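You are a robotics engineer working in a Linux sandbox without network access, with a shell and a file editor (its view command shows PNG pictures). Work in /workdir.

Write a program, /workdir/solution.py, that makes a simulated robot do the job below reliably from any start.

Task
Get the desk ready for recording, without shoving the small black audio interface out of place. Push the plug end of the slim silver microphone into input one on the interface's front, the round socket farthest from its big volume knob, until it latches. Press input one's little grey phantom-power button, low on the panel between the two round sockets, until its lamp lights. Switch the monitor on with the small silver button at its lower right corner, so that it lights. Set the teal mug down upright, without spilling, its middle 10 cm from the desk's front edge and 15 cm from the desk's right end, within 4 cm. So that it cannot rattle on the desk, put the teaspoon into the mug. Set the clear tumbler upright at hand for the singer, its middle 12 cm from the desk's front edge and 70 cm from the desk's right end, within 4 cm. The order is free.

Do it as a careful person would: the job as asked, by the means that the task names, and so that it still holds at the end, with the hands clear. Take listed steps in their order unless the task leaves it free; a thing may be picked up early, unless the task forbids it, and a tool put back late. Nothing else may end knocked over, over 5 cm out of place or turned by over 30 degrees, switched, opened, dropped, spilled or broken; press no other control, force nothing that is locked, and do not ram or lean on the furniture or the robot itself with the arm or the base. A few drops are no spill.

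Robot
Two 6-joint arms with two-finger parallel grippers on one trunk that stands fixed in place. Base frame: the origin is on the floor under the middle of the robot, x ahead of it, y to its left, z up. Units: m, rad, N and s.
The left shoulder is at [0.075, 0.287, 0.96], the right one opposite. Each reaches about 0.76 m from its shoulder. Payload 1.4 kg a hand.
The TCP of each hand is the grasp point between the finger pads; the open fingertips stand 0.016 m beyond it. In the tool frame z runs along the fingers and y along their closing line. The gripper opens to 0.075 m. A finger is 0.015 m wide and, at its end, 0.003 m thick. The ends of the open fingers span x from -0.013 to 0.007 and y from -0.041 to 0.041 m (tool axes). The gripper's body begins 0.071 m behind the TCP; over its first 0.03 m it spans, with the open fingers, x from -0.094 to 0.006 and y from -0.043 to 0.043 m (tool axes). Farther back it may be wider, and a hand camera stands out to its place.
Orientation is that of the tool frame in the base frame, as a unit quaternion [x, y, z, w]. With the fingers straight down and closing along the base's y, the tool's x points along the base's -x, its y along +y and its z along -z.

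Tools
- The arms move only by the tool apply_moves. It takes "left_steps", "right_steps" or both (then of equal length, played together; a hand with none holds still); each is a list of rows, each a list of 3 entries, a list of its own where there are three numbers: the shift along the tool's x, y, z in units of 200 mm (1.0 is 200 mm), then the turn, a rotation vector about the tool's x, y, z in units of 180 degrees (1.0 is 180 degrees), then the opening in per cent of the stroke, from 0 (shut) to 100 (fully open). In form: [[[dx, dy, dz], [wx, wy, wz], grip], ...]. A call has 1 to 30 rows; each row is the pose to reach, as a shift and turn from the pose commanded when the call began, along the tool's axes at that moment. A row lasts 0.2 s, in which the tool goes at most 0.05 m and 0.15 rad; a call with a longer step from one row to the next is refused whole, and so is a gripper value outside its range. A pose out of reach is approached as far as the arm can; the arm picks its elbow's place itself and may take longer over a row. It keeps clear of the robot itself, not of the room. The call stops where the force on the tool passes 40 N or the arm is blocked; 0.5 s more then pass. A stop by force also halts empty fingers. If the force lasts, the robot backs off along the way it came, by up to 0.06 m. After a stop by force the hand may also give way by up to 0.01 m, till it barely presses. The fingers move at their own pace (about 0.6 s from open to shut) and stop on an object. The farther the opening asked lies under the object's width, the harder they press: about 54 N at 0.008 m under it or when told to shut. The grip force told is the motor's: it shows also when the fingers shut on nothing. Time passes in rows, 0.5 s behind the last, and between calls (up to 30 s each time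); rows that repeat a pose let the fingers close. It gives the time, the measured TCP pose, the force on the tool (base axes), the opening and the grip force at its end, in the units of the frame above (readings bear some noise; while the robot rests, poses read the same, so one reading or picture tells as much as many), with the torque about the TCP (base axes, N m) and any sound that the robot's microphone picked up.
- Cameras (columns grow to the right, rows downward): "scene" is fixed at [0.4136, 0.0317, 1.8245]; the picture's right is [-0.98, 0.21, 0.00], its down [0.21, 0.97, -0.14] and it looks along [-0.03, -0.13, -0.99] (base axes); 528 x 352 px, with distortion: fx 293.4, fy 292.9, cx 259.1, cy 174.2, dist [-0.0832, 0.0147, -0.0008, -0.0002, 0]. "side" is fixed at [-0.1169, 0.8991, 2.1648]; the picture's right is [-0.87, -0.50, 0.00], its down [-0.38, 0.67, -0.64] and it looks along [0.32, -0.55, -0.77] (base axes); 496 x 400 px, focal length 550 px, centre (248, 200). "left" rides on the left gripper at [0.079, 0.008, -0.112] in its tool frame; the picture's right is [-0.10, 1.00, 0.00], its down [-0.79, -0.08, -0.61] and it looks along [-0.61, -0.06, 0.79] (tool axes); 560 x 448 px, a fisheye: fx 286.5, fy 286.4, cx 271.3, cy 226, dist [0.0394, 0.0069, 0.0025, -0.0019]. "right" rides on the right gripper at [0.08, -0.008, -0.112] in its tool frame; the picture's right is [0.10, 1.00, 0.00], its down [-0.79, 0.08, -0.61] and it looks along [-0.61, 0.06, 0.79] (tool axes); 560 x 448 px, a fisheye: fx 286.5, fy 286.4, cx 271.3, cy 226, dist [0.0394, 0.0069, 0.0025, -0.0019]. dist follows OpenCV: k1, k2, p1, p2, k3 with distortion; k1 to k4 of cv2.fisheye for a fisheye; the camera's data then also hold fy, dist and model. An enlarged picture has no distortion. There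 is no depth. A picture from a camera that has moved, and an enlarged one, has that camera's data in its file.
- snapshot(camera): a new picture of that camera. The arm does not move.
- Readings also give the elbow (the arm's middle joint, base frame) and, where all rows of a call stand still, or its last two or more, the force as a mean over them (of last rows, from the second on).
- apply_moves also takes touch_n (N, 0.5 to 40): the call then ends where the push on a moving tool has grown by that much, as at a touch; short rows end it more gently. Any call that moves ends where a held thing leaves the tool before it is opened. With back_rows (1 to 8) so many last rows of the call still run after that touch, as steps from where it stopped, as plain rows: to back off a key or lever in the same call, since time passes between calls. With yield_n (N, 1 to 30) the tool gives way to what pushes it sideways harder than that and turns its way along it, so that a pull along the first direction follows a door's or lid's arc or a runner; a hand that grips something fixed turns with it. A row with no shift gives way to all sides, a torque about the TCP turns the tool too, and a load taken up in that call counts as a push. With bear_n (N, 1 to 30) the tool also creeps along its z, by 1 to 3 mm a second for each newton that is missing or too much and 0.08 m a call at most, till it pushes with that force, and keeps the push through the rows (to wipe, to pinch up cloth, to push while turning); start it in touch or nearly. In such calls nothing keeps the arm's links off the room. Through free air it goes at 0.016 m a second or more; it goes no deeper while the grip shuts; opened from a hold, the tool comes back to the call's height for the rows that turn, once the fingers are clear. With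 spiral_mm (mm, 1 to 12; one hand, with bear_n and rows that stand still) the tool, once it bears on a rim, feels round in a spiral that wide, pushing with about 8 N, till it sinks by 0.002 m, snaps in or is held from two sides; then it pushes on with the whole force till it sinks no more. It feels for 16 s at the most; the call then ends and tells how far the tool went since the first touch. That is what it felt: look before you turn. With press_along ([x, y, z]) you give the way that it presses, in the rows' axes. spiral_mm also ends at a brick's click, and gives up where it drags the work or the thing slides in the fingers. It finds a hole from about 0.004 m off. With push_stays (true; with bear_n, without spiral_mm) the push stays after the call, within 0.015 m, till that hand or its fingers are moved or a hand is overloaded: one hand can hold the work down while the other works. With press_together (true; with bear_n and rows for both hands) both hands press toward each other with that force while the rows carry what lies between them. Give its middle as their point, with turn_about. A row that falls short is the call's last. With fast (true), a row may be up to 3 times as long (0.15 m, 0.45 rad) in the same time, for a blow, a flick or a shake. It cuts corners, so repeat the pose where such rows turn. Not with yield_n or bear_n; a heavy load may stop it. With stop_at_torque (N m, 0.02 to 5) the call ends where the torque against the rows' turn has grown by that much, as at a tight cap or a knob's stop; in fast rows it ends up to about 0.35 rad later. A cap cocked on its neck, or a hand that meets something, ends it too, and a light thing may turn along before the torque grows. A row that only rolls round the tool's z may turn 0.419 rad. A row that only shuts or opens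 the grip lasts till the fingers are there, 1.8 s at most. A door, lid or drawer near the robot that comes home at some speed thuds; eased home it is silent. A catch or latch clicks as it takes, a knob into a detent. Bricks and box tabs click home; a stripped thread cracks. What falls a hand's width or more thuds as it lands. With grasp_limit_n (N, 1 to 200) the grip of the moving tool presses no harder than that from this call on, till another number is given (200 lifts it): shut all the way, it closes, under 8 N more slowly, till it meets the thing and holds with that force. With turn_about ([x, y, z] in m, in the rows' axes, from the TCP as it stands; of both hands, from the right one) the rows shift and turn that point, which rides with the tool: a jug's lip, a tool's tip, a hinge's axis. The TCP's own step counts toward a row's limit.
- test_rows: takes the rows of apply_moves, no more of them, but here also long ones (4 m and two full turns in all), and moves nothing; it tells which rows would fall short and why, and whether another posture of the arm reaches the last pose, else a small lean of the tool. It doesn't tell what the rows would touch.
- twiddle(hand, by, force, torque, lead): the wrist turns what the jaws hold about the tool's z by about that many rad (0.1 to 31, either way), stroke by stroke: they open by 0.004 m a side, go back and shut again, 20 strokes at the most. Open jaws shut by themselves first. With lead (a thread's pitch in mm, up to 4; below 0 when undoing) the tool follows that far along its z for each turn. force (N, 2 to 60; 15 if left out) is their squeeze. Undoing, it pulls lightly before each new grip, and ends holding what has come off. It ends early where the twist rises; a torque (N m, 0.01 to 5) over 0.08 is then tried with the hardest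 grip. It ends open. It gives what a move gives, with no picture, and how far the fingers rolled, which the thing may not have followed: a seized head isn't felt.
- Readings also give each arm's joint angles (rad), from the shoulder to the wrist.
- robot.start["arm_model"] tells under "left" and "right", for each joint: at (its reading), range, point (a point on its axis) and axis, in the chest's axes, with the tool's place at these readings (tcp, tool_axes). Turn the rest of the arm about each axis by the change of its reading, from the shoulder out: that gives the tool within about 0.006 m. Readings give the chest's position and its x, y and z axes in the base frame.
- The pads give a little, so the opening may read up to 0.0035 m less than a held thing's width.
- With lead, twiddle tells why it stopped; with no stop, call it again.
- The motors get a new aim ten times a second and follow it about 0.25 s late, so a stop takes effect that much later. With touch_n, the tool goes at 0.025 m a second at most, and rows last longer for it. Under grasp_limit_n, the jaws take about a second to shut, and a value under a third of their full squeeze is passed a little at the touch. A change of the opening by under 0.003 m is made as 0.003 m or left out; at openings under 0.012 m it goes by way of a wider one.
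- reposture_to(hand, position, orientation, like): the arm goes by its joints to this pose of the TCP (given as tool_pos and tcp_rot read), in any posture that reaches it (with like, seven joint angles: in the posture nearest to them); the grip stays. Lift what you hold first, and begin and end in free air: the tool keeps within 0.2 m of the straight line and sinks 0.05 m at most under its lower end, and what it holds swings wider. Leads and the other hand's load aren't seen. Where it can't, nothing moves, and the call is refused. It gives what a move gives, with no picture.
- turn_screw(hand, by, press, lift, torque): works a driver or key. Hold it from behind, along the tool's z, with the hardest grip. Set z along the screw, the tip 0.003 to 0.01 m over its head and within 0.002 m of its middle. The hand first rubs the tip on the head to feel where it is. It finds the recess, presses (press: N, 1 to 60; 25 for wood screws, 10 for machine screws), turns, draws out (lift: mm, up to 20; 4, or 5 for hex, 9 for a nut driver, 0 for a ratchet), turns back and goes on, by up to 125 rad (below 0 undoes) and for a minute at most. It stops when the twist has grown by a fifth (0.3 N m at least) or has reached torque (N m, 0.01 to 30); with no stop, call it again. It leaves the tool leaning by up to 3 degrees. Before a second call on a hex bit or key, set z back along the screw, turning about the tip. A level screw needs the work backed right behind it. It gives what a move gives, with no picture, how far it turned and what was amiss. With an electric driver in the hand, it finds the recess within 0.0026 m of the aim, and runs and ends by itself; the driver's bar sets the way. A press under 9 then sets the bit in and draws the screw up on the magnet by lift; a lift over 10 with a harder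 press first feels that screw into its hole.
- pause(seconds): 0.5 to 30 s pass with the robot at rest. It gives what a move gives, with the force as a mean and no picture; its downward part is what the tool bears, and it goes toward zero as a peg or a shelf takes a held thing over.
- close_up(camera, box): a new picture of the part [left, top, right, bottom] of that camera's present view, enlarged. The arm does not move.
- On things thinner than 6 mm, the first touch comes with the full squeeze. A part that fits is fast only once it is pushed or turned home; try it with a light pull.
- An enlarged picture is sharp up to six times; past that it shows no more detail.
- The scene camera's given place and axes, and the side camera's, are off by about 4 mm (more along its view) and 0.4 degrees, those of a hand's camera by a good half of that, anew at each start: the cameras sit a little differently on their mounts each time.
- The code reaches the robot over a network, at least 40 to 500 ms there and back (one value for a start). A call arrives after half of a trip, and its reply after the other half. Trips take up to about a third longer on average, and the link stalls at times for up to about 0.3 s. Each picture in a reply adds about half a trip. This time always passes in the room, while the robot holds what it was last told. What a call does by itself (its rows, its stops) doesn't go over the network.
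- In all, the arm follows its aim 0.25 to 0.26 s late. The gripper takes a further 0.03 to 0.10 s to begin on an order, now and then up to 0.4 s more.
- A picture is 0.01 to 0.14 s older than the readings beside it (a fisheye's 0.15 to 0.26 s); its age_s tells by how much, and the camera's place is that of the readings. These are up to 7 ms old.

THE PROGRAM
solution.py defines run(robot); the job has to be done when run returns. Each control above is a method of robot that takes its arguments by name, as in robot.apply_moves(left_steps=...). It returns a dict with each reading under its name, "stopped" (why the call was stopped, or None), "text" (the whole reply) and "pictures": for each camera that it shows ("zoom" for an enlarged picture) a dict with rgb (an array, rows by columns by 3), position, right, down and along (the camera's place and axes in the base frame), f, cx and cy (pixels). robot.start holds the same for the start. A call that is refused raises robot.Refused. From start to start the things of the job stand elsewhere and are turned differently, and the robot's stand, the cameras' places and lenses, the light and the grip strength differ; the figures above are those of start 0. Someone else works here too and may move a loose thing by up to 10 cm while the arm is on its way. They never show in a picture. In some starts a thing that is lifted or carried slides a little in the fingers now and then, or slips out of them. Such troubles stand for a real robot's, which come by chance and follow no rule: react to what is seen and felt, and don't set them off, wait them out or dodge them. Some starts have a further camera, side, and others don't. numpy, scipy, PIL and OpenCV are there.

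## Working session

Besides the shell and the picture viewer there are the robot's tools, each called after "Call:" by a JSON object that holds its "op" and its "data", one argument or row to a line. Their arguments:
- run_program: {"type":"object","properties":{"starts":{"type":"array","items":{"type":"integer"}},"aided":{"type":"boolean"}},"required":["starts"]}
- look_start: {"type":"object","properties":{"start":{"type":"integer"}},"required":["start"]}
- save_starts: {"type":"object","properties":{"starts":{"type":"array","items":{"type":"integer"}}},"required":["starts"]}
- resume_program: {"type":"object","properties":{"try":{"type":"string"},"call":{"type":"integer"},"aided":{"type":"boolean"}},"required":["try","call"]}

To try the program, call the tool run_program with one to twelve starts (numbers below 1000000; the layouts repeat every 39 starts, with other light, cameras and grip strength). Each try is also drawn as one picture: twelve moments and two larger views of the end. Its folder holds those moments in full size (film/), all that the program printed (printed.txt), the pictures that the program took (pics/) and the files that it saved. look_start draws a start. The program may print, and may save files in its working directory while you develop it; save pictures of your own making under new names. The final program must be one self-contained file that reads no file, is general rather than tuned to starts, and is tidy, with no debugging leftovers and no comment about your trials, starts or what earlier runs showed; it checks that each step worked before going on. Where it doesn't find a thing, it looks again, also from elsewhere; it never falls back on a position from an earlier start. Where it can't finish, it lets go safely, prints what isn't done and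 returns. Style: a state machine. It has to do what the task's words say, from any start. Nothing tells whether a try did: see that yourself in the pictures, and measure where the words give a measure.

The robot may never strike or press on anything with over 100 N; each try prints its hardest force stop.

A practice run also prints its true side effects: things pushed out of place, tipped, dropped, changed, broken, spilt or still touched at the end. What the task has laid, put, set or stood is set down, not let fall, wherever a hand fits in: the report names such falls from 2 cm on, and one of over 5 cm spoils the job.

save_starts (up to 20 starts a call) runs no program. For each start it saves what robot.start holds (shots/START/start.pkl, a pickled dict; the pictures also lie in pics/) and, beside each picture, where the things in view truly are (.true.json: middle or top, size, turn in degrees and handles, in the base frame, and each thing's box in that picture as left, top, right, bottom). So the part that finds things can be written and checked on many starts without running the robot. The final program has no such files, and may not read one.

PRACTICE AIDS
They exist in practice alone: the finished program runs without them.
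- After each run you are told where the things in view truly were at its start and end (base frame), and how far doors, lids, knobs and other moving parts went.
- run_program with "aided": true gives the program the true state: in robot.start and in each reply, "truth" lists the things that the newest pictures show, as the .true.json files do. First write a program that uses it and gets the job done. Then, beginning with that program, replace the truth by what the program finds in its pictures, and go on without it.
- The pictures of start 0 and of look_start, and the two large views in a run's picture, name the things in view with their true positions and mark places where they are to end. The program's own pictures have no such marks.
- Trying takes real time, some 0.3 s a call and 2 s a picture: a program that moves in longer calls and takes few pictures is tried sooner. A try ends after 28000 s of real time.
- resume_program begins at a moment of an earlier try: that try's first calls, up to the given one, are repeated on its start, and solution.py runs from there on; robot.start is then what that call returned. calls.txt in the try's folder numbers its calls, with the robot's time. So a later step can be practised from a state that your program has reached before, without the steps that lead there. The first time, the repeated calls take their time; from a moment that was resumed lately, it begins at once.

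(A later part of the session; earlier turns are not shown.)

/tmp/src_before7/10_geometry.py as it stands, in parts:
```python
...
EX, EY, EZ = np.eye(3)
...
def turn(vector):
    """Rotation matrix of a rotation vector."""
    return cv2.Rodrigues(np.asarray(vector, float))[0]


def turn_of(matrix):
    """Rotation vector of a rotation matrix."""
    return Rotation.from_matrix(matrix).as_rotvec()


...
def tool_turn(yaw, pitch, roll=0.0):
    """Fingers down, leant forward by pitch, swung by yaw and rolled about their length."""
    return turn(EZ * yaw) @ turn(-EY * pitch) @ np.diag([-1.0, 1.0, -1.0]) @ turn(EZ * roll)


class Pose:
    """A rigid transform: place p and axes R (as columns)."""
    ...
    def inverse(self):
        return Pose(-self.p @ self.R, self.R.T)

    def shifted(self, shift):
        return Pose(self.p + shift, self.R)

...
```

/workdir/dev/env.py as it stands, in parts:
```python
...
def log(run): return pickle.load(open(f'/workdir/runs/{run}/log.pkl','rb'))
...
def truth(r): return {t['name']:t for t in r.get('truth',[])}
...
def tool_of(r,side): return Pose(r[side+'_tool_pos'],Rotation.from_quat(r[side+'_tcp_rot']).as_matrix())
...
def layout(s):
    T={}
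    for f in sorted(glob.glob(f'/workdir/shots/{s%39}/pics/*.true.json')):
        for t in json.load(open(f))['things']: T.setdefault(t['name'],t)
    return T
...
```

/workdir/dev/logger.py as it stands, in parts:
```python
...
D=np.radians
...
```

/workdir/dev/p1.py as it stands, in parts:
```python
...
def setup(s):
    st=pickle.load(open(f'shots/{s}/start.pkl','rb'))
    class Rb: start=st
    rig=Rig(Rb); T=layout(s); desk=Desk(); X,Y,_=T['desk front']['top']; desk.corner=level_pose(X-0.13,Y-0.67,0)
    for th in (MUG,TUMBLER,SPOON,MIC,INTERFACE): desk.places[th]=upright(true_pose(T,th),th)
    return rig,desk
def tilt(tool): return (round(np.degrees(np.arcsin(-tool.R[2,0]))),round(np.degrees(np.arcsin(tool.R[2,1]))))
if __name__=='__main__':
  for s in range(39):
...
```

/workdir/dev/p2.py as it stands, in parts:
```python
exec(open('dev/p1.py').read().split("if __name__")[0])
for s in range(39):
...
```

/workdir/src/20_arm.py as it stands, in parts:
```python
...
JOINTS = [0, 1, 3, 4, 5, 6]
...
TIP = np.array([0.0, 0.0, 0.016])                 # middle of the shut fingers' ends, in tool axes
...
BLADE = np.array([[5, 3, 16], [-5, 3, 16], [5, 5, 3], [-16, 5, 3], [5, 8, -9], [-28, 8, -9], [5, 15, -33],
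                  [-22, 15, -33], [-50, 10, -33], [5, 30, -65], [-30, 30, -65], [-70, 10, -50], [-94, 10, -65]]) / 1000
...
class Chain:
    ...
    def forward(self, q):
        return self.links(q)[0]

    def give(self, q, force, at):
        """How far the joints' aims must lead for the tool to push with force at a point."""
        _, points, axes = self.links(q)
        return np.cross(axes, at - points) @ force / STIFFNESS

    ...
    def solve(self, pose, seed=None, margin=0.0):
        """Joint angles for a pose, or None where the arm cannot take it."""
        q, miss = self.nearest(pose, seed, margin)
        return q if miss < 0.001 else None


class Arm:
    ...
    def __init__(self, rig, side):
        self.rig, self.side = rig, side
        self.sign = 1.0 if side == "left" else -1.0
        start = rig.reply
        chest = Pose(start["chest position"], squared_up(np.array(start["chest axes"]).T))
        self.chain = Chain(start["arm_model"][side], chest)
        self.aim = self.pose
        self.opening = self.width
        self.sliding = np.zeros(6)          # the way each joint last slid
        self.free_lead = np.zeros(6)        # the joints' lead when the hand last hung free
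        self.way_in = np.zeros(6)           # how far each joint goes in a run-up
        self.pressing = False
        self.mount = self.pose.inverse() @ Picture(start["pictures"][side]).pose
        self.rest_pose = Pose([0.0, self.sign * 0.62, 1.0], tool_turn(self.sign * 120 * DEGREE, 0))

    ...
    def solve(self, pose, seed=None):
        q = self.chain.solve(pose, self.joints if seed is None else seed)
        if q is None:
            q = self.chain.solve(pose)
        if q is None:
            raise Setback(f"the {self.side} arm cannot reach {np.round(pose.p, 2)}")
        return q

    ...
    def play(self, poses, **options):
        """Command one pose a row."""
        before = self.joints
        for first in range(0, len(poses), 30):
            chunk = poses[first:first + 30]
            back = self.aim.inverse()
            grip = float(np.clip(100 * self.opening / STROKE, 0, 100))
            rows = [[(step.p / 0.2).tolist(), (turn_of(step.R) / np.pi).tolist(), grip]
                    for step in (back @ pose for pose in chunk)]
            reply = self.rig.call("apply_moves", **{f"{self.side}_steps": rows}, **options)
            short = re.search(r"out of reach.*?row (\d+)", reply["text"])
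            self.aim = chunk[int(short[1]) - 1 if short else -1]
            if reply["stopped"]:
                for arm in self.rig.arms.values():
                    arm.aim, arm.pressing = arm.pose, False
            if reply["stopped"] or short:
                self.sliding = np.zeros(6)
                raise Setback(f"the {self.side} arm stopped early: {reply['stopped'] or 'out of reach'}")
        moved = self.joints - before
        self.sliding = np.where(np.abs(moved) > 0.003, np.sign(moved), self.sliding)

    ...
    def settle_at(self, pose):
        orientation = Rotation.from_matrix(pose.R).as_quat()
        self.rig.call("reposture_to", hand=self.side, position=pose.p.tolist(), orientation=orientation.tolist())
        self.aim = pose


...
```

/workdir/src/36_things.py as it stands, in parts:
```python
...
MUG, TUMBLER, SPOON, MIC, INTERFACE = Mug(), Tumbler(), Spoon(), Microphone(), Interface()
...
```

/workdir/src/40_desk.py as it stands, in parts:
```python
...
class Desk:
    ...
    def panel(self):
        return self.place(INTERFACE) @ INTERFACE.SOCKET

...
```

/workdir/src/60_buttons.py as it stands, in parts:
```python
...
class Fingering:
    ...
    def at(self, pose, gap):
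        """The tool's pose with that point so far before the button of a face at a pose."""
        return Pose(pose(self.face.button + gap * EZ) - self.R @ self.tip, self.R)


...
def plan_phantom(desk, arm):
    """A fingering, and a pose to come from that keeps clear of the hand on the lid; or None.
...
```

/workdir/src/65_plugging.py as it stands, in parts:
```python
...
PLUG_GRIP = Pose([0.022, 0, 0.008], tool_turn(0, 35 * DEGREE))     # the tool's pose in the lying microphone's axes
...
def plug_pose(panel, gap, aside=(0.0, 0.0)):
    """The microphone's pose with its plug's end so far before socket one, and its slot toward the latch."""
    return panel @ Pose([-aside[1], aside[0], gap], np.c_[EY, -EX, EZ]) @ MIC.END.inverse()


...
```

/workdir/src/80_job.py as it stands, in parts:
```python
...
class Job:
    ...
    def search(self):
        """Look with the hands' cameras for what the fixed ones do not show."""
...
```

```bash
cd /workdir; python3 - <<'E'
exec(open('dev/env.py').read())
L=log('035_start9')
for i in range(126,150):
    n,k,r=L[i]
    t=truth(r).get('condenser microphone')
    side='left'
    if 'left_tool_pos' in r:
        P=tool_of(r,side); print(i,r['by'][2:5],P.p,np.degrees(turn_of(P.R@tool_turn(0,0).T)).round(0),r['left_gripper_width'],r['left_wrist_force'],t and (t['centre'],t['yaw'],t['tilt']))
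    else: print(i,n,t and (t['centre'],t['yaw'],t['tilt']))
E
sed -n '/^class Microphone/,/^class [A-Z]/p' src/36_things.py; sed -n '1,/^class Vessel/p' src/36_things.py | head -100
```

```text
126 ['glide', 'travel', 'pick_microphone'] [0.3196 0.1919 0.8947] [-0. -9.  1.] 0.0449 [0.8, -0.1, 0.2] ([0.282, 0.2, 0.738], -90.0, 90)
127 ['glide', 'travel', 'pick_microphone'] [0.3223 0.1898 0.8185] [ -1. -10.   1.] 0.0449 [0.0, 0.4, 2.5] ([0.282, 0.2, 0.738], -90.0, 90)
128 close_up ([0.282, 0.2, 0.738], -90.0, 90)
129 ['glide', 'step_to', 'pick_microphone'] [0.3214 0.1924 0.7637] [  0. -10.  -2.] 0.0449 [0.3, -0.2, 1.9] ([0.282, 0.2, 0.738], -90.0, 90)
130 close_up ([0.282, 0.2, 0.738], -90.0, 90)
131 ['glide', 'step_to', 'pick_microphone'] [0.3185 0.1925 0.7467] [ -0. -10.  -2.] 0.0449 [0.5, 0.1, 5.5] ([0.282, 0.2, 0.738], -90.0, 90)
132 ['grip', 'pick_microphone', 'shift_microphone'] [0.32   0.1883 0.7463] [ -1. -10.  -2.] 0.0186 [-2.0, 1.0, 4.0] ([0.281, 0.194, 0.738], -90.0, 90)
133 ['glide', 'pick_microphone', 'shift_microphone'] [0.3109 0.1928 0.7601] [-0. -8. -2.] 0.0186 [0.4, 0.1, -2.5] ([0.272, 0.199, 0.753], -90.0, 88)
134 close_up ([0.272, 0.199, 0.753], -90.0, 88)
135 ['glide', 'follow', 'shift_microphone'] [0.3689 0.1902 0.7664] [ -0. -11.   0.] 0.0186 [-3.8, -0.6, -0.6] ([0.33, 0.193, 0.757], -87.0, 91)
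136 ['glide', 'step_to', 'lay_down'] [0.3642 0.1922 0.7569] [ -0. -10.   0.] 0.0186 [0.1, -1.4, 0.9] ([0.325, 0.196, 0.749], -88.0, 90)
137 ['glide', 'touch_down', 'lay_down'] [0.3651 0.1927 0.7545] [ -0. -10.   0.] 0.0186 [-0.9, -0.5, 0.5] ([0.326, 0.196, 0.746], -88.0, 90)
138 ['glide', 'touch_down', 'lay_down'] [0.3646 0.1927 0.751 ] [ -0. -10.   0.] 0.0186 [1.4, -1.0, 0.8] ([0.325, 0.196, 0.743], -88.0, 90)
139 ['glide', 'touch_down', 'lay_down'] [0.3642 0.1927 0.7482] [ -0. -10.   0.] 0.0186 [-1.1, -0.2, 1.0] ([0.325, 0.196, 0.74], -88.0, 90)
140 ['glide', 'touch_down', 'lay_down'] [0.3644 0.1929 0.7465] [ -0. -10.   0.] 0.0186 [-0.8, 0.0, 3.2] ([0.325, 0.196, 0.739], -88.0, 90)
141 ['glide', 'touch_down', 'lay_down'] [0.3644 0.1928 0.7463] [ -0. -10.   0.] 0.0186 [0.8, -0.1, 4.0] ([0.325, 0.196, 0.739], -88.0, 90)
142 ['glide', 'aim_joints', 'lean'] [0.3644 0.1929 0.7466] [ -0. -10.   0.] 0.0186 [1.1, -0.2, 1.3] ([0.325, 0.196, 0.739], -88.0, 90)
143 ['grip', 'lay_down', 'shift_microphone'] [0.3652 0.1973 0.7473] [  0. -10.   0.] 0.0455 [0.5, 0.4, 1.7] ([0.325, 0.204, 0.738], -88.0, 90)
144 ['glide', 'lay_down', 'shift_microphone'] [0.3587 0.1983 0.7778] [ 0. -9. -0.] 0.0455 [0.1, 1.0, -2.5] ([0.325, 0.204, 0.738], -88.0, 90)
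145 ['glide', 'travel', 'park'] [0.3614 0.1981 0.8886] [ 0. -9.  0.] 0.0455 [-2.3, 0.3, -2.0] ([0.325, 0.204, 0.738], -88.0, 90)
146 ['glide', 'travel', 'park'] [0.0025 0.6192 0.9952] [  0.   0. 120.] 0.0455 [0.3, -6.1, -3.4] None
147 ['glide', 'travel', 'park'] [0.0024 0.6193 0.9952] [  0.   0. 120.] 0.0455 [0.5, -3.3, -1.7] None
148 ['park', 'clear_away', 'look'] [0.0016 0.6193 0.9999] [  0.   0. 120.] 0.0455 [1.0, -3.3, -2.1] None
149 close_up None
class Microphone(Thing):
    """The origin is the middle of its axis; x points to the plug's end and z to the latch slot."""

    name, level, radius, yaws = "the microphone", 0.010, 82, np.radians(np.arange(0, 360, 4))
    END = Pose([0.08, 0, 0], np.c_[EZ, EY, -EX])          # the plug's end: x to the slot, z along the body
    posts = np.array([[x, 0, 0.011, 0.011] for x in np.linspace(-0.07, 0.07, 9)])
    cue = staticmethod(greyness)

    @staticmethod
    def plan(x, y):
        return np.abs(y) < np.interp(x, (-80, -38, -8, 67, 68, 80), (7, 6.6, 10, 10, 8, 8), left=0, right=0)

    def edges(self, eye):
        edges, eye = [], self.END.inverse()(eye)
        for first, last in ((0.014, 0.031), (0.046, 0.086), (0.090, 0.116), (0.120, 0.145)):
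            heights = np.arange(first, last, 0.002)
            radii = np.interp(heights, [0.088, 0.118], [0.010, 0.0066])
            edges += [(line, out, ANY) for line, out in flanks(eye, heights, radii)]
        ring = arc(0.010, bearing(eye) - 1.0, bearing(eye) + 1.0, 16)[0]
        edges += [(ring + 0.032 * EZ, -EZ, BRIGHTER), (ring + 0.044 * EZ, EZ, BRIGHTER)]
        for side in (-1, 1):
            long, short = np.linspace(0.018, 0.024, 8), np.linspace(-0.002, 0.002, 5)
            edges.append((np.outer(long, EZ) + [0.01, side * 0.003, 0], side * EY, BRIGHTER))
            edges.append((np.outer(short, EY) + [0.01, 0, 0.021 + side * 0.005], side * EZ, BRIGHTER))
        return [(self.END(line), way @ self.END.R.T, change) for line, way, change in edges]

    def marked(self, picture, pose):
        """How much darker the black band and the slot show than the steel around them."""
        near = bearing(self.END.inverse()(pose.inverse()(picture.pose.p)))
        ring = arc(0.010, near - 0.5, near + 0.5, 7)[0]
        heights = np.array([0.0335, 0.038, 0.0425, 0.0275, 0.0305, 0.0455, 0.050, 0.054])
        shades = tints(picture.sample(picture.pixel((pose @ self.END)(ring + heights[:, None, None] * EZ))))[..., 0]
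        return float(shades[3:].mean() - shades[:3].mean())

    def traced(self, picture, guess, play, reaches):
        """The best tracing from several places along its axis, among them where the black band fits best."""
        slid = [guess @ Pose([x, 0, 0], np.eye(3)) for x in np.arange(-2, 2.01, 0.1) * play[0]]
        starts = guess, slid[6], max(slid, key=lambda start: self.marked(picture, start))
        return max((trace(picture, start, self.edges, play, reaches) for start in starts), key=lambda fit: fit[1])

    def held(self, picture, guess):
        return self.traced(picture, guess, [0.006, 0.002, 0.004, 0.2, 0.05, 0.02], [0.005, 0.003, 0.0015, 0.001, 0.001])

    def exactly(self, picture, guess, slack):
        play = [0.01, 0.01, 0.0005 + 0.01 * slack, 0.2, 0.005 + 0.04 * slack, 0.1]
        pose, share = self.traced(picture, guess, play, [0.004, 0.002, 0.001, 0.001])
        return pose, share * (self.marked(picture, pose) > 0.35)


class Interface(Thing):


def greyness(flat):
    """1 where a patch is as colourless as steel, 0 where it is as warm as its wood."""
    warmth = tints(flat)[..., 1]
    return np.clip((0.85 - warmth / max(np.percentile(warmth, 70), 0.3)) / 0.4, 0, 1)


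def tealness(rgb):
    red, green, blue = np.moveaxis(rgb.astype(np.float32), -1, 0)
    return np.clip(4 * (np.minimum(np.minimum(green, 1.1 * blue), 2 * green - blue) - red) / (green + red + 20), 0, 1)


def level_pose(x, y, height, yaw=0.0):
    return Pose([x, y, DESK_HEIGHT + height], turn(EZ * yaw))


class Thing:
    """A thing that rests on the desk, found by its plan and then by its edges.

    Subclasses give name, level (of the origin over the desk), radius (mm), yaws, cue, plan and edges.
    """

    grain, least_match, least_share, least_held_share = 0.7, 0.3, 0.55, 0.4
    rolls = (0.0,)                                # how it may lie turned about its x axis

    def kernel(self, yaw):
        """Weights that add up to 1 on the plan and to -1 on a band around it."""
        def turned(x, y):
            return self.plan(x * np.cos(yaw) + y * np.sin(yaw), y * np.cos(yaw) - x * np.sin(yaw))
        inside = drawn(self.radius + 10, self.radius + 10, turned, self.grain)
        band = np.clip(3 * cv2.GaussianBlur(inside, (0, 0), 3.5 * self.grain), 0, 1) * (inside < 0.15)
        return inside / inside.sum() - band / band.sum()

    def roughly(self, picture, area, slack):
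        """Scores and poses of the best matches within an area (a pose and half sizes), best first."""
        middle, half = area
        margin, trials = self.radius + 10, []
        for rise in (-0.014, 0.0, 0.014) if slack else (0.0,):
            plane = Pose([*middle.p[:2], DESK_HEIGHT + self.level + rise], middle.R)
            flat, seen = flattened(picture, plane, *(1000 * np.array(half) + margin), self.grain)
            cue = (np.atleast_3d(self.cue(flat)) * seen[..., None]).astype(np.float32)
            for yaw in self.yaws:
                scores = cv2.matchTemplate(cue, self.kernel(yaw), cv2.TM_CCORR)
                _, score, _, place = cv2.minMaxLoc(scores)
                offset = (place - (np.array(scores.shape[::-1]) - 1) / 2) * [1, -1] / self.grain / 1000
                trials.append((score, plane @ Pose([*offset, 0], turn(EZ * yaw))))
        return [trial for trial in sorted(trials, key=lambda trial: -trial[0])[:3] if trial[0] > self.least_match]

    def exactly(self, picture, guess, slack):
        """The pose and its share of edges; slack is 0 for a camera whose place is well known, else 1."""
        play = [0.01, 0.01, 0.0005 + 0.01 * slack, 0.005 + 0.04 * slack, 0.005 + 0.04 * slack, 0.1]
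        return max((trace(picture, guess @ Pose(0 * EX, turn(EX * roll)), self.edges, play, [0.006, 0.003, 0.0015, 0.001])
                    for roll in self.rolls), key=lambda fit: fit[1])

    def find(self, picture, guess, reach, slack):
        """Its pose, which is at most so far from the guess."""
        area = Pose(guess.p, np.eye(3)), (reach, reach)
        starts = [guess] + [pose for _, pose in self.roughly(picture, area, slack)]
        pose, share = max((self.exactly(picture, start, slack) for start in starts), key=lambda fit: fit[1])
        note("find", self.name, slack, share)
        if share < self.least_share:
            raise Setback(f"{self.name} is not in sight")
        return self.finished(picture, pose)

    def finished(self, picture, pose):
        return pose

    def held(self, picture, guess):
        """The pose and its share of edges, when a hand holds it about as guessed."""
        return trace(picture, guess, self.edges, [0.005, 0.003, 0.005, 0.1, 0.1, 0.05], [0.007, 0.004, 0.002, 0.001])

    def outline(self, lengths, widths, heights, change):
        """Both long sides of a thing that lies along x."""
        return [(np.c_[lengths, side * widths, heights], side * EY, change) for side in (-1, 1)]


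class Mug(Thing):
    """The origin is the middle of the rim; x points to the handle."""

    name, level, radius, yaws = "the mug", 0.095, 40, (0.0,)
    least_match, middle = 0.5, (0.008, 0, 0)
    wall, depth, weight, pinch = 0.0375, 0.089, 5.0, 0.018
    posts = np.array([[0, 0, 0, 0.040], [0.058, 0, -0.008, 0.018]])

    @staticmethod
    def cue(flat):
        """Which way edges run, whichever side of them is the brighter, wherever teal is near."""
        layers = cv2.GaussianBlur(tints(flat), (0, 0), 0.7)
        right, up = np.gradient(layers, axis=1), -np.gradient(layers, axis=0)
        ways = np.stack([(right ** 2 - up ** 2).sum(2), 2 * (right * up).sum(2)], -1)
        teal = cv2.dilate(cv2.blur(tealness(flat), (7, 7)), np.ones((101, 101), np.uint8))
        return ways * (np.clip(teal / 0.25, 0, 1) / ((right ** 2 + up ** 2).sum(2) + 0.003))[..., None]

    def kernel(self, yaw):
        ring = drawn(50, 50, lambda x, y: np.abs(np.hypot(x, y) - 38) < 1.5, self.grain)
        angle = 2 * np.arctan2(*lattice(50, 50, self.grain)[::-1])
        return (np.stack([np.cos(angle), np.sin(angle)], -1) * (ring / ring.sum())[..., None]).astype(np.float32)

    def edges(self, eye):
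```

```bash
cd /workdir; python3 - <<'E'
exec(open('dev/env.py').read())
import os
for run in sorted(os.listdir('runs')):
  if not run[:3] in('030','031','032','033','034','035') or not os.path.exists(f'runs/{run}/log.pkl'): continue
  L=log(run); last=None
  for i,(n,k,r) in enumerate(L):
    if 'left_tool_pos' not in r: continue
    if last and r.get('by') and r['by'][2]=='grip' and any('microphone' in b for b in r['by']):
        side='left' if 'left_steps' in k else 'right'
        A,B=tool_of(last,side),tool_of(r,side); t0,t1=[truth(x).get('condenser microphone') for x in(last,r)]
        print(run,i,r['by'][3][:9],round(last[side+'_gripper_width']*1e3),'>',round(r[side+'_gripper_width']*1e3),((B.p-A.p)*1e3).round(1),np.degrees(turn_of(B.R@A.R.T)).round(1),((np.array(r[side+'_joint angles'])-last[side+'_joint angles'])*1e3)[JOINTS].round(),'Fz',last[side+'_wrist_force'][2],t0 and t1 and ((np.array(t1['centre'])-t0['centre'])*1e3).round())
    last=r
E
```

```text
030_start0 61 pick_micr 45 > 18 [ 0.6 -0.5  0.5] [-0.2 -0.3 -0.1] [ 0.  0.  1. -7. -1.  0.] Fz 3.6 [0. 0. 0.]
030_start0 80 plug_micr 18 > 40 [ 0.1 -0.4  0.2] [-0.1  0.1 -0.2] [ 0.  0.  0.  0. -2.  0.] Fz 0.2 [0. 0. 0.]
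032_start1 264 pick_micr 45 > 18 [0.3 0.2 0.1] [ 0.1 -0.1  0.1] [ 0.  0. -2. -1.  4.  0.] Fz 4.1 [ 0. -2.  0.]
032_start1 312 lay_down 18 > 45 [ 0.3 -0.1  0.2] [ 0.1 -0.3  0. ] [1. 0. 0. 0. 6. 0.] Fz 0.6 [ 0. -3.  0.]
032_start1 350 pick_micr 45 > 18 [-0.2 -0.3 -0.3] [ 0.   0.1 -0. ] [0. 0. 0. 0. 0. 0.] Fz 2.5 [ 0. -2.  0.]
032_start1 372 plug_micr 18 > 40 [ 0.9 -1.5  1.3] [-0.2 -0.2 -0. ] [ 2.  0. -4. -2.  0.  0.] Fz 1.6 [0. 0. 0.]
032_start9 291 pick_micr 45 > 19 [ 0.9 -0.8 -0.4] [-0.2 -0.1  0.1] [ 2.  0.  0. -5. -2.  2.] Fz 5.7 [ 0. -2.  0.]
032_start9 303 lay_down 19 > 45 [-0.1 -0.4  0. ] [ 0.  -0.1 -0.1] [0. 0. 0. 0. 2. 1.] Fz 1.8 [0. 0. 0.]
032_start9 477 pick_micr 45 > 18 [ 0.2 -0.5 -0.1] [-0.3  0.   0. ] [ 0.  0.  0. -3. -4.  0.] Fz 2.9 [0. 0. 0.]
032_start9 504 plug_micr 18 > 40 [-0.9  3.8 -1.5] [0.5 0.5 0.6] [-4.  0.  2. 13.  4.  4.] Fz 2.0 [ 0. -1. -1.]
035_start1 141 pick_micr 45 > 18 [-0.6  0.7 -0.4] [-0.  -0.1  0. ] [-2.  0.  6. -9.  0.  0.] Fz 3.0 [0. 0. 0.]
035_start1 165 lay_down 18 > 45 [ 2.1 -1.8  1. ] [-0.4 -0.5 -0.1] [  0.   0.   0. -12.   1.   0.] Fz 1.1 [0. 0. 0.]
035_start1 179 pick_micr 45 > 18 [0.3 0.1 0.1] [-0.  -0.1  0.1] [ 0.  0.  1. -2.  2.  0.] Fz 4.1 [ 0. -2.  0.]
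035_start1 235 plug_micr 18 > 40 [-2.9 -1.  -1.1] [-0.3  0.7 -0.6] [  2.   0.   0.   4. -18.   0.] Fz -0.2 [0. 0. 0.]
035_start9 132 pick_micr 45 > 19 [ 1.5 -4.2 -0.4] [-1.3 -0.3 -0.1] [  1.   2.   2. -14. -18.   4.] Fz 5.5 [-1. -6.  0.]
035_start9 143 lay_down 19 > 46 [0.8 4.4 0.7] [0.4 0.  0.3] [-9. -2.  0.  5.  6. -7.] Fz 1.3 [ 0.  8. -1.]
035_start9 193 pick_micr 45 > 18 [ 0.2 -0.8  0.3] [-0.2 -0.  -0.1] [ 0.  0.  0. -1. -4.  1.] Fz 7.6 [0. 0. 0.]
035_start9 208 lay_down 18 > 45 [-0.1 -0.2  0. ] [ 0.  -0.  -0.1] [2. 0. 0. 0. 0. 0.] Fz -0.2 [0. 0. 0.]
035_start9 222 pick_micr 45 > 18 [-0.1  0.2 -0.1] [0. 0. 0.] [ 0.  0.  2. -3.  0. -4.] Fz 2.8 [ 0. -2.  0.]
035_start9 237 lay_down 18 > 46 [-0.1 -0.5  0. ] [0.1 0.  0. ] [1. 2. 0. 0. 2. 1.] Fz 1.2 [ 1. -1. -1.]
035_start9 251 pick_micr 45 > 19 [ 1.3 -1.7  0.5] [-0.3 -0.5 -0.1] [  4.   2.   3. -16.   0.   1.] Fz 4.9 [ 0. -1.  0.]
```

```bash
cd /workdir; for r in 035_start1 035_start9 035_start10 035_start11 032_start1 032_start9; do echo "== $r"; grep -E 'corner|survey .* (mic|tum|mug|teasp).*err| pinch | touch .*\] \[| mic \[' runs/$r/notes.txt | awk '{k=$3" "$5; if($3=="survey"){ if(seen[k]++) next}; print}' | sed -E 's/\[0\.[0-9]+ +-?0\.[0-9]+ +0\.[0-9]+ *\]y-?[0-9]+//' | cut -c1-90 | head -12; done
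```

```text
== 035_start1
#18 t21 corner scene [ 0.252 -0.466  0.728]y0 err [-3.5 3.7]
#19 t21 survey scene mug [ 0.493 -0.343  0.823]y80 err [-0.88 1.35] -3
#20 t21 survey scene tumbler  err [2.8 3.6] 0
#21 t21 survey scene teaspoon [ 0.346 -0.082  0.735]y-48 err [-0.8 2.5] 0
#22 t21 survey scene microphone  err [1. 4.3] 0
#35 t53 touch [ 0.891 0.295 -1.077] [-1.9 2.3 0.2]
#72 t109 pinch [-0.858 -0.262 -0.264] [ 3.2 -1.1 1.5]
#137 t221 mic [ 1.6 -13.3  3.7] [ 7.8 -1.5 -2. ]
#139 t225 mic [ 0.2 -14.1  3.7] [ 7.8 -1.8 -2.2]
#175 t285 mic [ 1.6 -13.8  4. ] [ 7.8 -1.6 -2.3]
#177 t289 mic [ -0.1 -14.3  3.6] [ 8. -1.8 -2.4]
#260 t409 pinch [ 0.591 -0.078 -0.073] [ 2.6 -6.6 2.4]
== 035_start9
#18 t23 corner scene [ 0.206 -0.428  0.728]y0 err [ 0.8 -7.7]
#19 t23 survey scene mug [ 0.444 -0.235  0.823]y-32 err [ 4.1 -9.2] -1
#20 t23 survey scene tumbler  err [ 2.4 -8.4] 0
#21 t23 survey scene teaspoon [ 0.273 -0.198  0.735]y-33 err [ 2. -8.5] 0
#22 t23 survey scene microphone  err [ 2.7 -8.4] 0
#31 t50 touch [ 1.6 -0.7 6.3] [-0.  0.2 -6.1]
#66 t108 touch [-1.2 1.1 1.7] [-9.1 -8.5 5. ]
#103 t171 pinch [-1.409 0.745 -0.397] [-11.  3.1 -7.4]
#128 t215 mic [ 2.4 0.8 -2.9] [ 7.4 -2.5 -1.7]
#130 t220 mic [-0.8 2.3 -1.7] [ 8. -2.7 -1.5]
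#189 t324 mic [1.3 1.4 5.6] [-28.2 -2.7  0. ]
#191 t328 mic [-1.  2.6 5.8] [-28.  -2.8 -0.1]
== 035_start10
#20 t22 corner scene [ 0.19  -0.371  0.728]y0 err [-14.7 -0.7]
#21 t22 survey scene mug [ 0.334 -0.27   0.823]y-144 err [-11.8 -3.4] 2
#22 t22 survey scene tumbler  err [-11.9 -1.5] 0
#23 t22 survey scene teaspoon  err [-11.6 -1.6] 0
#24 t22 survey scene microphone  err [-12.1 -0.8] 0
#35 t47 touch [ 2.9 -0.3 1.6] [12.9 -4.6 1.6]
#67 t96 touch [-0.5 0.5 11.3] [ 18.8 -11.8 -8.4]
#103 t147 touch [-0.8 5. -2.3] [11.8 -9.9 5.6]
#140 t202 pinch [-0.689 -0.4  -0.205] [10.3 5.6 -1.9]
#233 t388 pinch [ 1.312 -0.705 0.435] [17.3 -5.7 3.1]
== 035_start11
#18 t21 corner scene [ 0.352 -0.421  0.728]y0 err [-2.7 -1.2]
#19 t21 survey scene mug [ 0.438 -0.326  0.823]y163 err [-4.3 -2.9] -2
#20 t21 survey scene tumbler  err [-1.3 -5.7] 0
#21 t21 survey scene teaspoon [ 0.411 -0.225  0.735]y11 err [-2.3 -3.1] 0
#22 t21 survey scene microphone  err [-1.4 -4.3] 0
#31 t48 touch [-1.2 0.1 4.3] [ 9.2 11.2 -4.6]
#61 t99 touch [ 1.2 -0.7 6.8] [ 2. 20.6 -9.1]
#97 t155 pinch [-1.079 0.03  0.673] [ 6.5 -2.7 8.3]
== 032_start1
#18 t21 corner scene [ 0.252 -0.466  0.728]y0 err [-3.5 3.7]
#19 t21 survey scene mug [ 0.493 -0.343  0.823]y80 err [-0.88 1.35] -3
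#20 t21 survey scene tumbler  err [2.8 3.6] 0
#21 t21 survey scene teaspoon [ 0.346 -0.082  0.735]y-48 err [-0.8 2.5] 0
#22 t21 survey scene microphone  err [1. 4.3] 0
#34 t52 touch [-0.335 -0.705 0.728] [-1.8 2.3 -1.1]
#70 t106 pinch [ 0.338 0.117 -0.588] [ 3. -1.7 1.7]
#260 t469 mic [ 1.8 -13.7  3.5] [ 7.8 -1.6 -2.1]
#262 t473 mic [ -0.4 -14.3  3.2] [ 7.8 -1.7 -2.2]
#346 t610 mic [ 1. -14.9  3.6] [25.2 -2.1 -3. ]
#348 t614 mic [ -0.3 -14.6  3.7] [27.2 -2.3 -2.9]
#395 t691 pinch [-0.07 -0.088 0.556] [ 2.5 -6.3 2.5]
== 032_start9
#18 t23 corner scene [ 0.206 -0.428  0.728]y0 err [ 0.8 -7.7]
#19 t23 survey scene mug [ 0.444 -0.235  0.823]y-32 err [ 4.1 -9.2] -1
#20 t23 survey scene tumbler  err [ 2.4 -8.4] 0
#21 t23 survey scene teaspoon [ 0.273 -0.198  0.735]y-33 err [ 2. -8.5] 0
#22 t23 survey scene microphone  err [ 2.7 -8.3] 0
#32 t51 touch [ 0.3 -2.6 4.1] [-0.9 0.4 -3.6]
#66 t107 touch [12.6 -0.3 0.2] [ -9.1 -18.5  3.1]
#88 t146 touch [-0.2 -2.6 8.7] [ 2.5 -8.7 -9.3]
#236 t391 pinch [-0.595 -0.815 0.15 ] [-10.4  3.2 -7.6]
#287 t478 mic [ 2.3 0.9 -1.8] [ 7.6 -2.7 -1.5]
#289 t482 mic [-0.826 1.133 -0.955] [ 7.8 -2.7 -1.6]
#473 t787 mic [2.3 1.5 6. ] [ 7.7 -2.2 -0.3]
```

```bash
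cd /workdir; cat > dev/h1.py <<'E'
exec(open('dev/p1.py').read().split("if __name__")[0])
from scipy.spatial import cKDTree, ConvexHull
def hull_pts(P,step=0.006):
    H=ConvexHull(P); out=[]
    for s in H.simplices:
        a,b,c=P[s]; n=int(max(np.linalg.norm(b-a),np.linalg.norm(c-a),np.linalg.norm(c-b))/step)+1
        out+=[a+(b-a)*i/n+(c-a)*j/n for i in range(n+1) for j in range(n+1-i)]
    out=np.array(out); _,i=np.unique(np.round(out/0.004),axis=0,return_index=True); return out[i]
def boxp(x,y,z): return np.array(list(product(x,y,z)))/1000
def cyl(x,r,z): return np.array([[x+r*np.cos(a),r*np.sin(a),h] for a in np.linspace(0,6.28,13) for h in z])/1000
PIECES={'rail':hull_pts(boxp((-94,6),(-43,43),(-101,-71))),'motor':hull_pts(cyl(-44,31,(-101,-160))),'wrist':hull_pts(cyl(-48,52,(-175,-230))),
 'cam':hull_pts(np.vstack([boxp((78,104),(-20,20),(-133,-115)),boxp((0,10),(-8,8),(-135,-125))]))}
_F={}
def shape(op):
    op=round(op,3)
    if op not in _F:
        f=hull_pts(np.vstack([BLADE,BLADE*[1,0,1]])+[0,op/2,0]); _F[op]={**PIECES,'fing':np.vstack([f,f*[1,-1,1]])}
        d=_F[op]; names=np.concatenate([[k]*len(v) for k,v in d.items()]); P=np.vstack(list(d.values())); _F[op]=(P,names,cKDTree(P))
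    return _F[op]
def gap(A,opa,B,opb):
    Pa,na,Ta=shape(opa); Pb,nb,_=shape(opb); d,i=Ta.query((A.inverse()@B)(Pb),distance_upper_bound=0.15); j=d.argmin()
    return (round(d[j]*1e3),na[i[j]]+'-'+nb[j]) if np.isfinite(d[j]) else (150,'')
def replay(run):
    L=log(run); aim={s:tool_of(L[0][2],s) for s in('left','right')}
    for i,(n,k,r) in enumerate(L):
        if n=='reposture_to' and 'refused' not in r: aim[k['hand']]=Pose(k['position'],Rotation.from_quat(k['orientation']).as_matrix())
        if n=='apply_moves' and 'refused' not in r:
            s='left' if 'left_steps' in k else 'right'; rows=k[s+'_steps']; m=re.search(r"out of reach.*?row (\d+)", r["text"]); row=rows[int(m[1])-1 if m else -1]
            aim[s]=aim[s]@Pose(np.array(row[0])*0.2,turn(np.array(row[1])*np.pi))
            yield i,s,dict(aim),r,bool(m)
            if r['stopped']: aim={s:tool_of(r,s) for s in aim}
if __name__=='__main__':
  for run,rg in (('035_start1',(150,156)),('035_start1',(208,222)),('035_start9',(254,268))):
    for i,s,aim,r,m in replay(run):
        if rg[0]<=i<=rg[1]:
            l,rr=tool_of(r,'left'),tool_of(r,'right'); o=r['left_gripper_width']
            print(i,s[0],'X' if m else ' ','rr',gap(l,o,rr,0),'Lc-Rr',gap(aim['left'],o,rr,0),'Lr-Rc',gap(l,o,aim['right'],0),'cc',gap(aim['left'],o,aim['right'],0),np.round(aim['right'].gap(rr),2))
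E
python3 dev/h1.py | sed "s/np.str_//g"
```

```text
150 l   rr (20, 'rail-rail') Lc-Rr (24, 'rail-rail') Lr-Rc (5, 'fing-rail') cc (3, 'fing-rail') [0.08 0.21]
151 l   rr (17, 'rail-rail') Lc-Rr (14, 'rail-rail') Lr-Rc (3, 'fing-rail') cc (1, 'fing-rail') [0.08 0.21]
153 l   rr (17, 'rail-rail') Lc-Rr (18, 'rail-rail') Lr-Rc (1, 'fing-rail') cc (1, 'fing-rail') [0.08 0.21]
154 l X rr (16, 'rail-rail') Lc-Rr (13, 'rail-rail') Lr-Rc (1, 'fing-rail') cc (1, 'fing-rail') [0.08 0.21]
155 l   rr (36, 'rail-rail') Lc-Rr (36, 'rail-rail') Lr-Rc (21, 'fing-rail') cc (17, 'fing-rail') [0.08 0.21]
156 l   rr (146, 'rail-rail') Lc-Rr (143, 'rail-rail') Lr-Rc (136, 'rail-rail') cc (135, 'rail-rail') [0.08 0.21]
208 l   rr (18, 'rail-rail') Lc-Rr (8, 'rail-rail') Lr-Rc (1, 'fing-rail') cc (1, 'fing-rail') [0.08 0.21]
210 l   rr (24, 'rail-rail') Lc-Rr (24, 'rail-rail') Lr-Rc (7, 'fing-rail') cc (3, 'fing-rail') [0.08 0.21]
211 l   rr (24, 'rail-rail') Lc-Rr (22, 'rail-rail') Lr-Rc (6, 'fing-rail') cc (1, 'fing-rail') [0.08 0.21]
212 l   rr (18, 'rail-rail') Lc-Rr (14, 'rail-rail') Lr-Rc (1, 'fing-rail') cc (1, 'fing-rail') [0.08 0.21]
213 l   rr (15, 'rail-rail') Lc-Rr (7, 'rail-rail') Lr-Rc (0, 'fing-rail') cc (1, 'fing-fing') [0.08 0.21]
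215 l X rr (13, 'rail-rail') Lc-Rr (1, 'rail-rail') Lr-Rc (1, 'fing-rail') cc (0, 'fing-fing') [0.08 0.21]
217 r X rr (13, 'rail-rail') Lc-Rr (1, 'rail-rail') Lr-Rc (1, 'fing-rail') cc (0, 'fing-rail') [0.08 0.23]
219 r X rr (13, 'rail-rail') Lc-Rr (2, 'rail-rail') Lr-Rc (1, 'fing-rail') cc (0, 'fing-fing') [0.09 0.26]
221 r X rr (13, 'rail-rail') Lc-Rr (2, 'rail-rail') Lr-Rc (1, 'fing-rail') cc (0, 'fing-fing') [0.1  0.28]
254 l   rr (16, 'fing-rail') Lc-Rr (16, 'fing-rail') Lr-Rc (3, 'fing-rail') cc (3, 'fing-rail') [0.08 0.21]
256 l   rr (19, 'fing-rail') Lc-Rr (16, 'fing-rail') Lr-Rc (6, 'fing-rail') cc (6, 'fing-rail') [0.08 0.21]
258 l X rr (17, 'fing-rail') Lc-Rr (15, 'fing-rail') Lr-Rc (5, 'fing-rail') cc (6, 'rail-wrist') [0.08 0.21]
259 l X rr (17, 'fing-rail') Lc-Rr (17, 'fing-rail') Lr-Rc (5, 'fing-rail') cc (6, 'rail-wrist') [0.08 0.21]
260 l   rr (16, 'fing-rail') Lc-Rr (16, 'fing-rail') Lr-Rc (3, 'fing-rail') cc (4, 'fing-rail') [0.08 0.21]
261 l   rr (17, 'fing-rail') Lc-Rr (16, 'fing-rail') Lr-Rc (2, 'fing-rail') cc (2, 'fing-rail') [0.08 0.21]
262 l   rr (18, 'fing-rail') Lc-Rr (17, 'fing-rail') Lr-Rc (1, 'fing-rail') cc (2, 'fing-rail') [0.08 0.21]
263 l   rr (19, 'fing-rail') Lc-Rr (18, 'fing-rail') Lr-Rc (1, 'fing-rail') cc (1, 'fing-rail') [0.08 0.21]
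264 l   rr (19, 'fing-rail') Lc-Rr (19, 'fing-rail') Lr-Rc (1, 'fing-rail') cc (0, 'fing-rail') [0.08 0.21]
265 l   rr (19, 'fing-rail') Lc-Rr (17, 'fing-rail') Lr-Rc (2, 'fing-rail') cc (1, 'fing-rail') [0.08 0.21]
266 l   rr (19, 'fing-rail') Lc-Rr (17, 'fing-rail') Lr-Rc (1, 'fing-rail') cc (1, 'fing-rail') [0.08 0.21]
267 l X rr (16, 'fing-rail') Lc-Rr (16, 'fing-rail') Lr-Rc (1, 'fing-rail') cc (2, 'rail-wrist') [0.08 0.21]
268 l X rr (16, 'fing-rail') Lc-Rr (19, 'fing-rail') Lr-Rc (1, 'fing-rail') cc (1, 'rail-wrist') [0.08 0.21]
```

```bash
cd /workdir; grep -hE -B3 'snap' runs/03[0-4]*/notes.txt runs/02[6-9]*/notes.txt | cut -c1-120 | head -30; cat > dev/h2.py <<'E'
exec(open('dev/h1.py').read().split("if __name__=='__main__':\n  for run")[0])
seen={}
for s in range(39):
    T=layout(s); seen.setdefault((tuple(np.round(T['desk front']['top'][:2],2)),round(T['audio interface']['yaw'])),[]).append(s)
for k,v in sorted(seen.items()): print(k,v)
E
python3 dev/h2.py | sed 's/np.float64//g'
```

```text
#69 t114 plug [ 0.9 -2.8 4.8] [-0. -0. -0.] 0.93 <box [0.55, -0.053, 0.762] y-85.0 t90>
#73 t120 plug [ 0.3 0.4 -5.2] [-0. 0. 0.] 0.919 <box [0.55, -0.053, 0.763] y-85.0 t90>
#74 t122 push 4
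#75 t124   ! snap  ['glide', 'aim_joints', 'lean', 'push']
--
#358 t627 plug [0.6 0.7 7.6] [-1. 0. 0.] 0.838 <box [0.555, -0.109, 0.763] y-80.0 t90>
#362 t633 plug [ 2.4 0.2 -3.4] [-1. 0. -0.] 0.839 <box [0.555, -0.109, 0.763] y-80.0 t90>
#367 t640 plug [-0.1 -0. -5.9] [ 5. -0. 0.] 0.859 <box [0.555, -0.109, 0.763] y-80.0 t90>
#368 t642   ! snap  ['glide', 'aim_joints', 'lean', 'push']
--
#498 t825 plug [ 0.4 -1.3 -8. ] [-0. -1. 2.] 0.827 <box [0.505, -0.054, 0.751] y-90.0 t90>
#499 t827 push 7
#500 t827 plug [ -0.5 -1.2 -16.6] [ 0. -0. 1.] 0.799 <box [0.506, -0.054, 0.751] y-90.0 t90>
#501 t832   ! snap  ['glide', 'aim_joints', 'lean', 'push']
(((0.34), (0.25)), -84) [9, 21, 32, 35]
(((0.34), (0.25)), -79) [20]
(((0.34), (0.3)), -84) [10, 14]
(((0.38), (0.2)), -84) [8, 16]
(((0.38), (0.2)), -79) [1, 29, 31]
(((0.38), (0.25)), -84) [0, 3, 4, 13, 27]
(((0.38), (0.25)), -79) [5, 7, 36]
(((0.38), (0.3)), -84) [30, 33, 37]
(((0.44), (0.2)), -84) [2, 12, 17, 25, 26, 38]
(((0.44), (0.2)), -79) [34]
(((0.44), (0.25)), -84) [6, 15, 23, 24]
(((0.44), (0.25)), -79) [28]
(((0.44), (0.3)), -84) [18, 22]
(((0.48), (0.25)), -84) [11, 19]
```

```bash
cd /workdir; cat > dev/h2.py <<'E'
exec(open('dev/h1.py').read().split("if __name__=='__main__':\n  for run")[0])
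def lefts(rig,desk):
    A=rig.left; P=desk.panel(); out=[]
    P=P.shifted(-0.018*EZ*0)
    for roll in (-0.25,0.25):
        H=plug_pose(P,-0.013)@Pose([0,0,0],turn(EX*roll))@PLUG_GRIP; q=A.chain.solve(H)
        out.append((A.chain.forward(q+A.chain.give(q,-8*P.R[:,2],P.p)),0.018))
    f=plan_phantom(desk,A)
    ph=[(f[0].at(P,-0.004),0.055),(f[0].at(P,0.045),0.055)] if f else []
    return out,ph
def study(s,cands):
    rig,desk=setup(s); del desk.places[TUMBLER]; del desk.places[MIC]; del desk.places[SPOON]; del desk.places[MUG]
    A=rig.right; P=desk.panel(); ins,ph=lefts(rig,desk); res=[]
    for a,n,yaw,pitch in cands:
        R=tool_turn(D(yaw),D(pitch)); spot=P([a/1e3,0.0215,-n/1e3]); H=Pose(spot-R@TIP,R)
        q=A.chain.solve(H,margin=0.05)
        if q is None or q[2]<0.68: continue
        C=A.chain.forward(q+A.chain.give(q,-13*(EZ+0.2*P.R[:,0]),spot))
        pts=P.inverse()(H(np.vstack([PIECES['cam'],PIECES['rail']])))
        out=np.c_[np.maximum(np.abs(pts[:,0]-0.09)-0.107,0),np.maximum(pts[:,1]-0.0215-0.105*np.maximum(pts[:,0]-a/1e3,0),0),np.maximum(np.abs(pts[:,2]+0.055)-0.072,0)]
        cam=min(np.linalg.norm(out,axis=1).min(),H(PIECES['cam'])[:,2].min()-0.728)
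        res.append((min(gap(L,o,H,0)[0] for L,o in ins),min([gap(L,o,H,0)[0] for L,o in ph]+[150]),round(cam*1e3),round(C.gap(H)[1],2),round(q[2],2),(a,n,yaw,pitch)))
    return res
if __name__=='__main__':
  for s in (10,1,18,11):
    r=study(s,list(product((30,45,60),(48,62),(35,48,62,75,90),(30,40,50,60))))
    r=[x for x in r if x[2]>=15 and x[3]<0.36]
    print('layout',s,len(r))
    for a in (30,45,60):
        for x in sorted([x for x in r if x[5][0]==a],key=lambda x:-min(x[0],x[1]+5))[:4]: print('  ',x)
E
python3 dev/h2.py | sed 's/np.float64//g'
```

```text
layout 10 72
   (1, 3, 66, (0.22), (1.31), (30, 48, 35, 30))
   (1, 10, 45, (0.19), (1.17), (30, 48, 75, 30))
   (1, 11, 17, (0.24), (1.44), (30, 48, 75, 40))
   (1, 13, 45, (0.17), (1.01), (30, 48, 90, 30))
   (2, 32, 19, (0.2), (1.18), (45, 62, 90, 40))
   (1, 12, 56, (0.27), (1.66), (45, 48, 35, 40))
   (1, 15, 62, (0.21), (1.37), (45, 48, 48, 30))
   (1, 16, 47, (0.27), (1.64), (45, 48, 48, 40))
   (1, 26, 66, (0.22), (1.43), (60, 48, 35, 30))
   (1, 26, 56, (0.27), (1.7), (60, 48, 35, 40))
   (1, 27, 62, (0.21), (1.42), (60, 48, 48, 30))
   (1, 30, 23, (0.25), (1.62), (60, 48, 62, 40))
layout 1 75
   (1, 6, 66, (0.23), (1.4), (30, 48, 48, 30))
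   (1, 13, 17, (0.23), (1.41), (30, 48, 75, 40))
   (1, 16, 45, (0.16), (1.01), (30, 48, 90, 30))
   (1, 18, 21, (0.26), (1.47), (30, 62, 62, 40))
   (1, 13, 66, (0.23), (1.46), (45, 48, 35, 30))
   (1, 21, 18, (0.3), (1.75), (45, 48, 62, 50))
   (1, 22, 45, (0.16), (1.03), (45, 48, 90, 30))
   (1, 24, 18, (0.18), (1.16), (45, 48, 90, 40))
   (1, 32, 30, (0.25), (1.58), (60, 48, 62, 40))
   (1, 34, 18, (0.29), (1.76), (60, 48, 62, 50))
   (1, 32, 47, (0.19), (1.23), (60, 48, 75, 30))
   (1, 34, 23, (0.22), (1.42), (60, 48, 75, 40))
layout 18 25
   (0, 2, 56, (0.3), (0.99), (30, 48, 35, 40))
   (0, 2, 44, (0.35), (1.33), (30, 48, 35, 50))
   (0, 6, 47, (0.29), (0.95), (30, 48, 48, 40))
   (0, 6, 36, (0.35), (1.29), (30, 48, 48, 50))
   (1, 25, 36, (0.3), (0.87), (45, 62, 48, 40))
   (0, 14, 56, (0.3), (1.06), (45, 48, 35, 40))
   (0, 14, 44, (0.35), (1.38), (45, 48, 35, 50))
   (0, 18, 47, (0.29), (1.02), (45, 48, 48, 40))
   (1, 32, 36, (0.34), (1.38), (60, 48, 48, 50))
   (1, 38, 23, (0.35), (1.28), (60, 62, 48, 50))
   (1, 41, 21, (0.28), (0.76), (60, 62, 62, 40))
   (0, 28, 56, (0.3), (1.12), (60, 48, 35, 40))
layout 11 12
   (0, 2, 56, (0.31), (0.77), (30, 48, 35, 40))
   (0, 6, 36, (0.35), (1.1), (30, 48, 48, 50))
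   (0, 12, 23, (0.35), (0.96), (30, 62, 48, 50))
   (1, 25, 23, (0.35), (1.01), (45, 62, 48, 50))
   (0, 14, 56, (0.31), (0.84), (45, 48, 35, 40))
   (0, 18, 47, (0.3), (0.72), (45, 48, 48, 40))
   (0, 19, 36, (0.35), (1.14), (45, 48, 48, 50))
   (1, 31, 47, (0.3), (0.78), (60, 48, 48, 40))
   (1, 38, 23, (0.35), (1.04), (60, 62, 48, 50))
   (0, 28, 56, (0.31), (0.9), (60, 48, 35, 40))
   (0, 32, 36, (0.35), (1.17), (60, 48, 48, 50))
```

```bash
cd /workdir; cat > dev/h3.py <<'E'
exec(open('dev/h1.py').read().split("if __name__=='__main__':\n  for run")[0])
rig,desk=setup(1); A=rig.left; P=desk.panel(); print(P.p,P.R)
Ls=[]
for F in (0,5,8,12):
    H=plug_pose(P,-0.013)@PLUG_GRIP; q=A.chain.solve(H); C=A.chain.forward(q+A.chain.give(q,-F*P.R[:,2],P.p)); Ls.append(C)
    print(F,'tcp',(P.inverse()(C.p)*1e3).round(),'railfront',(P.inverse()(C([-0.094,0,-0.071]))*1e3).round(),np.degrees(turn_of(C.R@H.R.T)).round())
for a,n,yaw,pitch in [(30,48,62,30),(45,62,90,40),(60,62,62,40),(60,62,48,50),(60,62,75,35),(75,62,62,40),(75,48,48,50),(45,75,75,35),(60,75,62,45)]:
    R=tool_turn(D(yaw),D(pitch)); spot=P([a/1e3,0.0215,-n/1e3]); H=Pose(spot-R@TIP,R)
    print((a,n,yaw,pitch),[gap(C,0.018,H,0) for C in Ls])
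E
python3 dev/h3.py | sed 's/np.float64//g;s/np.str_//g'; sed -n '/^class Interface/,/^[A-Z]/p' src/36_things.py
```

```text
[ 0.4786 -0.0355  0.7565] [[ 0.1908  0.     -0.9816]
 [-0.9816  0.     -0.1908]
 [ 0.      1.      0.    ]]
0 tcp [-0.  8. 45.] railfront [ -0. 120.   9.] [-0. -0. -0.]
5 tcp [ 1. 22. 16.] railfront [ -4. 137.  -9.] [-1. -6.  3.]
8 tcp [ 1. 31. -1.] railfront [ -8. 147. -20.] [-1. -9.  5.]
12 tcp [ -1.  45. -23.] railfront [-13. 161. -33.] [ -2. -14.   8.]
(30, 48, 62, 30) [(1, 'rail-rail'), (1, 'rail-rail'), (0, 'rail-motor'), (0, 'rail-motor')]
(45, 62, 90, 40) [(28, 'rail-rail'), (9, 'rail-rail'), (1, 'rail-rail'), (2, 'rail-rail')]
(60, 62, 62, 40) [(23, 'rail-rail'), (11, 'rail-rail'), (4, 'rail-rail'), (1, 'rail-rail')]
(60, 62, 48, 50) [(14, 'rail-rail'), (5, 'rail-rail'), (1, 'rail-rail'), (1, 'rail-rail')]
(60, 62, 75, 35) [(29, 'rail-rail'), (13, 'rail-rail'), (4, 'rail-rail'), (1, 'rail-rail')]
(75, 62, 62, 40) [(33, 'rail-rail'), (20, 'rail-rail'), (13, 'rail-rail'), (10, 'rail-rail')]
(75, 48, 48, 50) [(17, 'rail-rail'), (10, 'rail-rail'), (9, 'rail-rail'), (11, 'rail-rail')]
(45, 75, 75, 35) [(34, 'rail-rail'), (18, 'rail-rail'), (9, 'rail-rail'), (2, 'rail-rail')]
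(60, 75, 62, 45) [(34, 'rail-rail'), (21, 'rail-rail'), (14, 'rail-rail'), (9, 'rail-rail')]
class Interface(Thing):
    """The origin is the middle of its black lid; x points away from the robot."""

    name, level, radius, yaws = "the interface", 0.050, 130, np.radians(np.arange(-45, 46, 1.5))
    grain, least_match = 0.4, 0.6
    SOCKET = Pose([-0.0645, 0.0895, -0.0215], np.c_[-EY, EZ, -EX])
    posts = np.array([[x, y, 0.018, 0.033] for x in (-0.048, 0, 0.038) for y in np.linspace(-0.082, 0.082, 6)])

    @staticmethod
    def cue(flat):
        return greyness(flat) * np.clip(2 - 5 * flat.mean(2) / np.percentile(flat.mean(2), 70) / 2, 0, 1)

    @staticmethod
    def plan(x, y):
        return block(x, y, 135, 215)

    def find(self, picture, guess, reach, slack):
        for _, pose in self.roughly(picture, (Pose(guess.p, np.eye(3)), (reach, reach)), slack):
            return pose
        raise Setback(f"{self.name} is not in sight")


MUG, TUMBLER, SPOON, MIC, INTERFACE = Mug(), Tumbler(), Spoon(), Microphone(), Interface()
```

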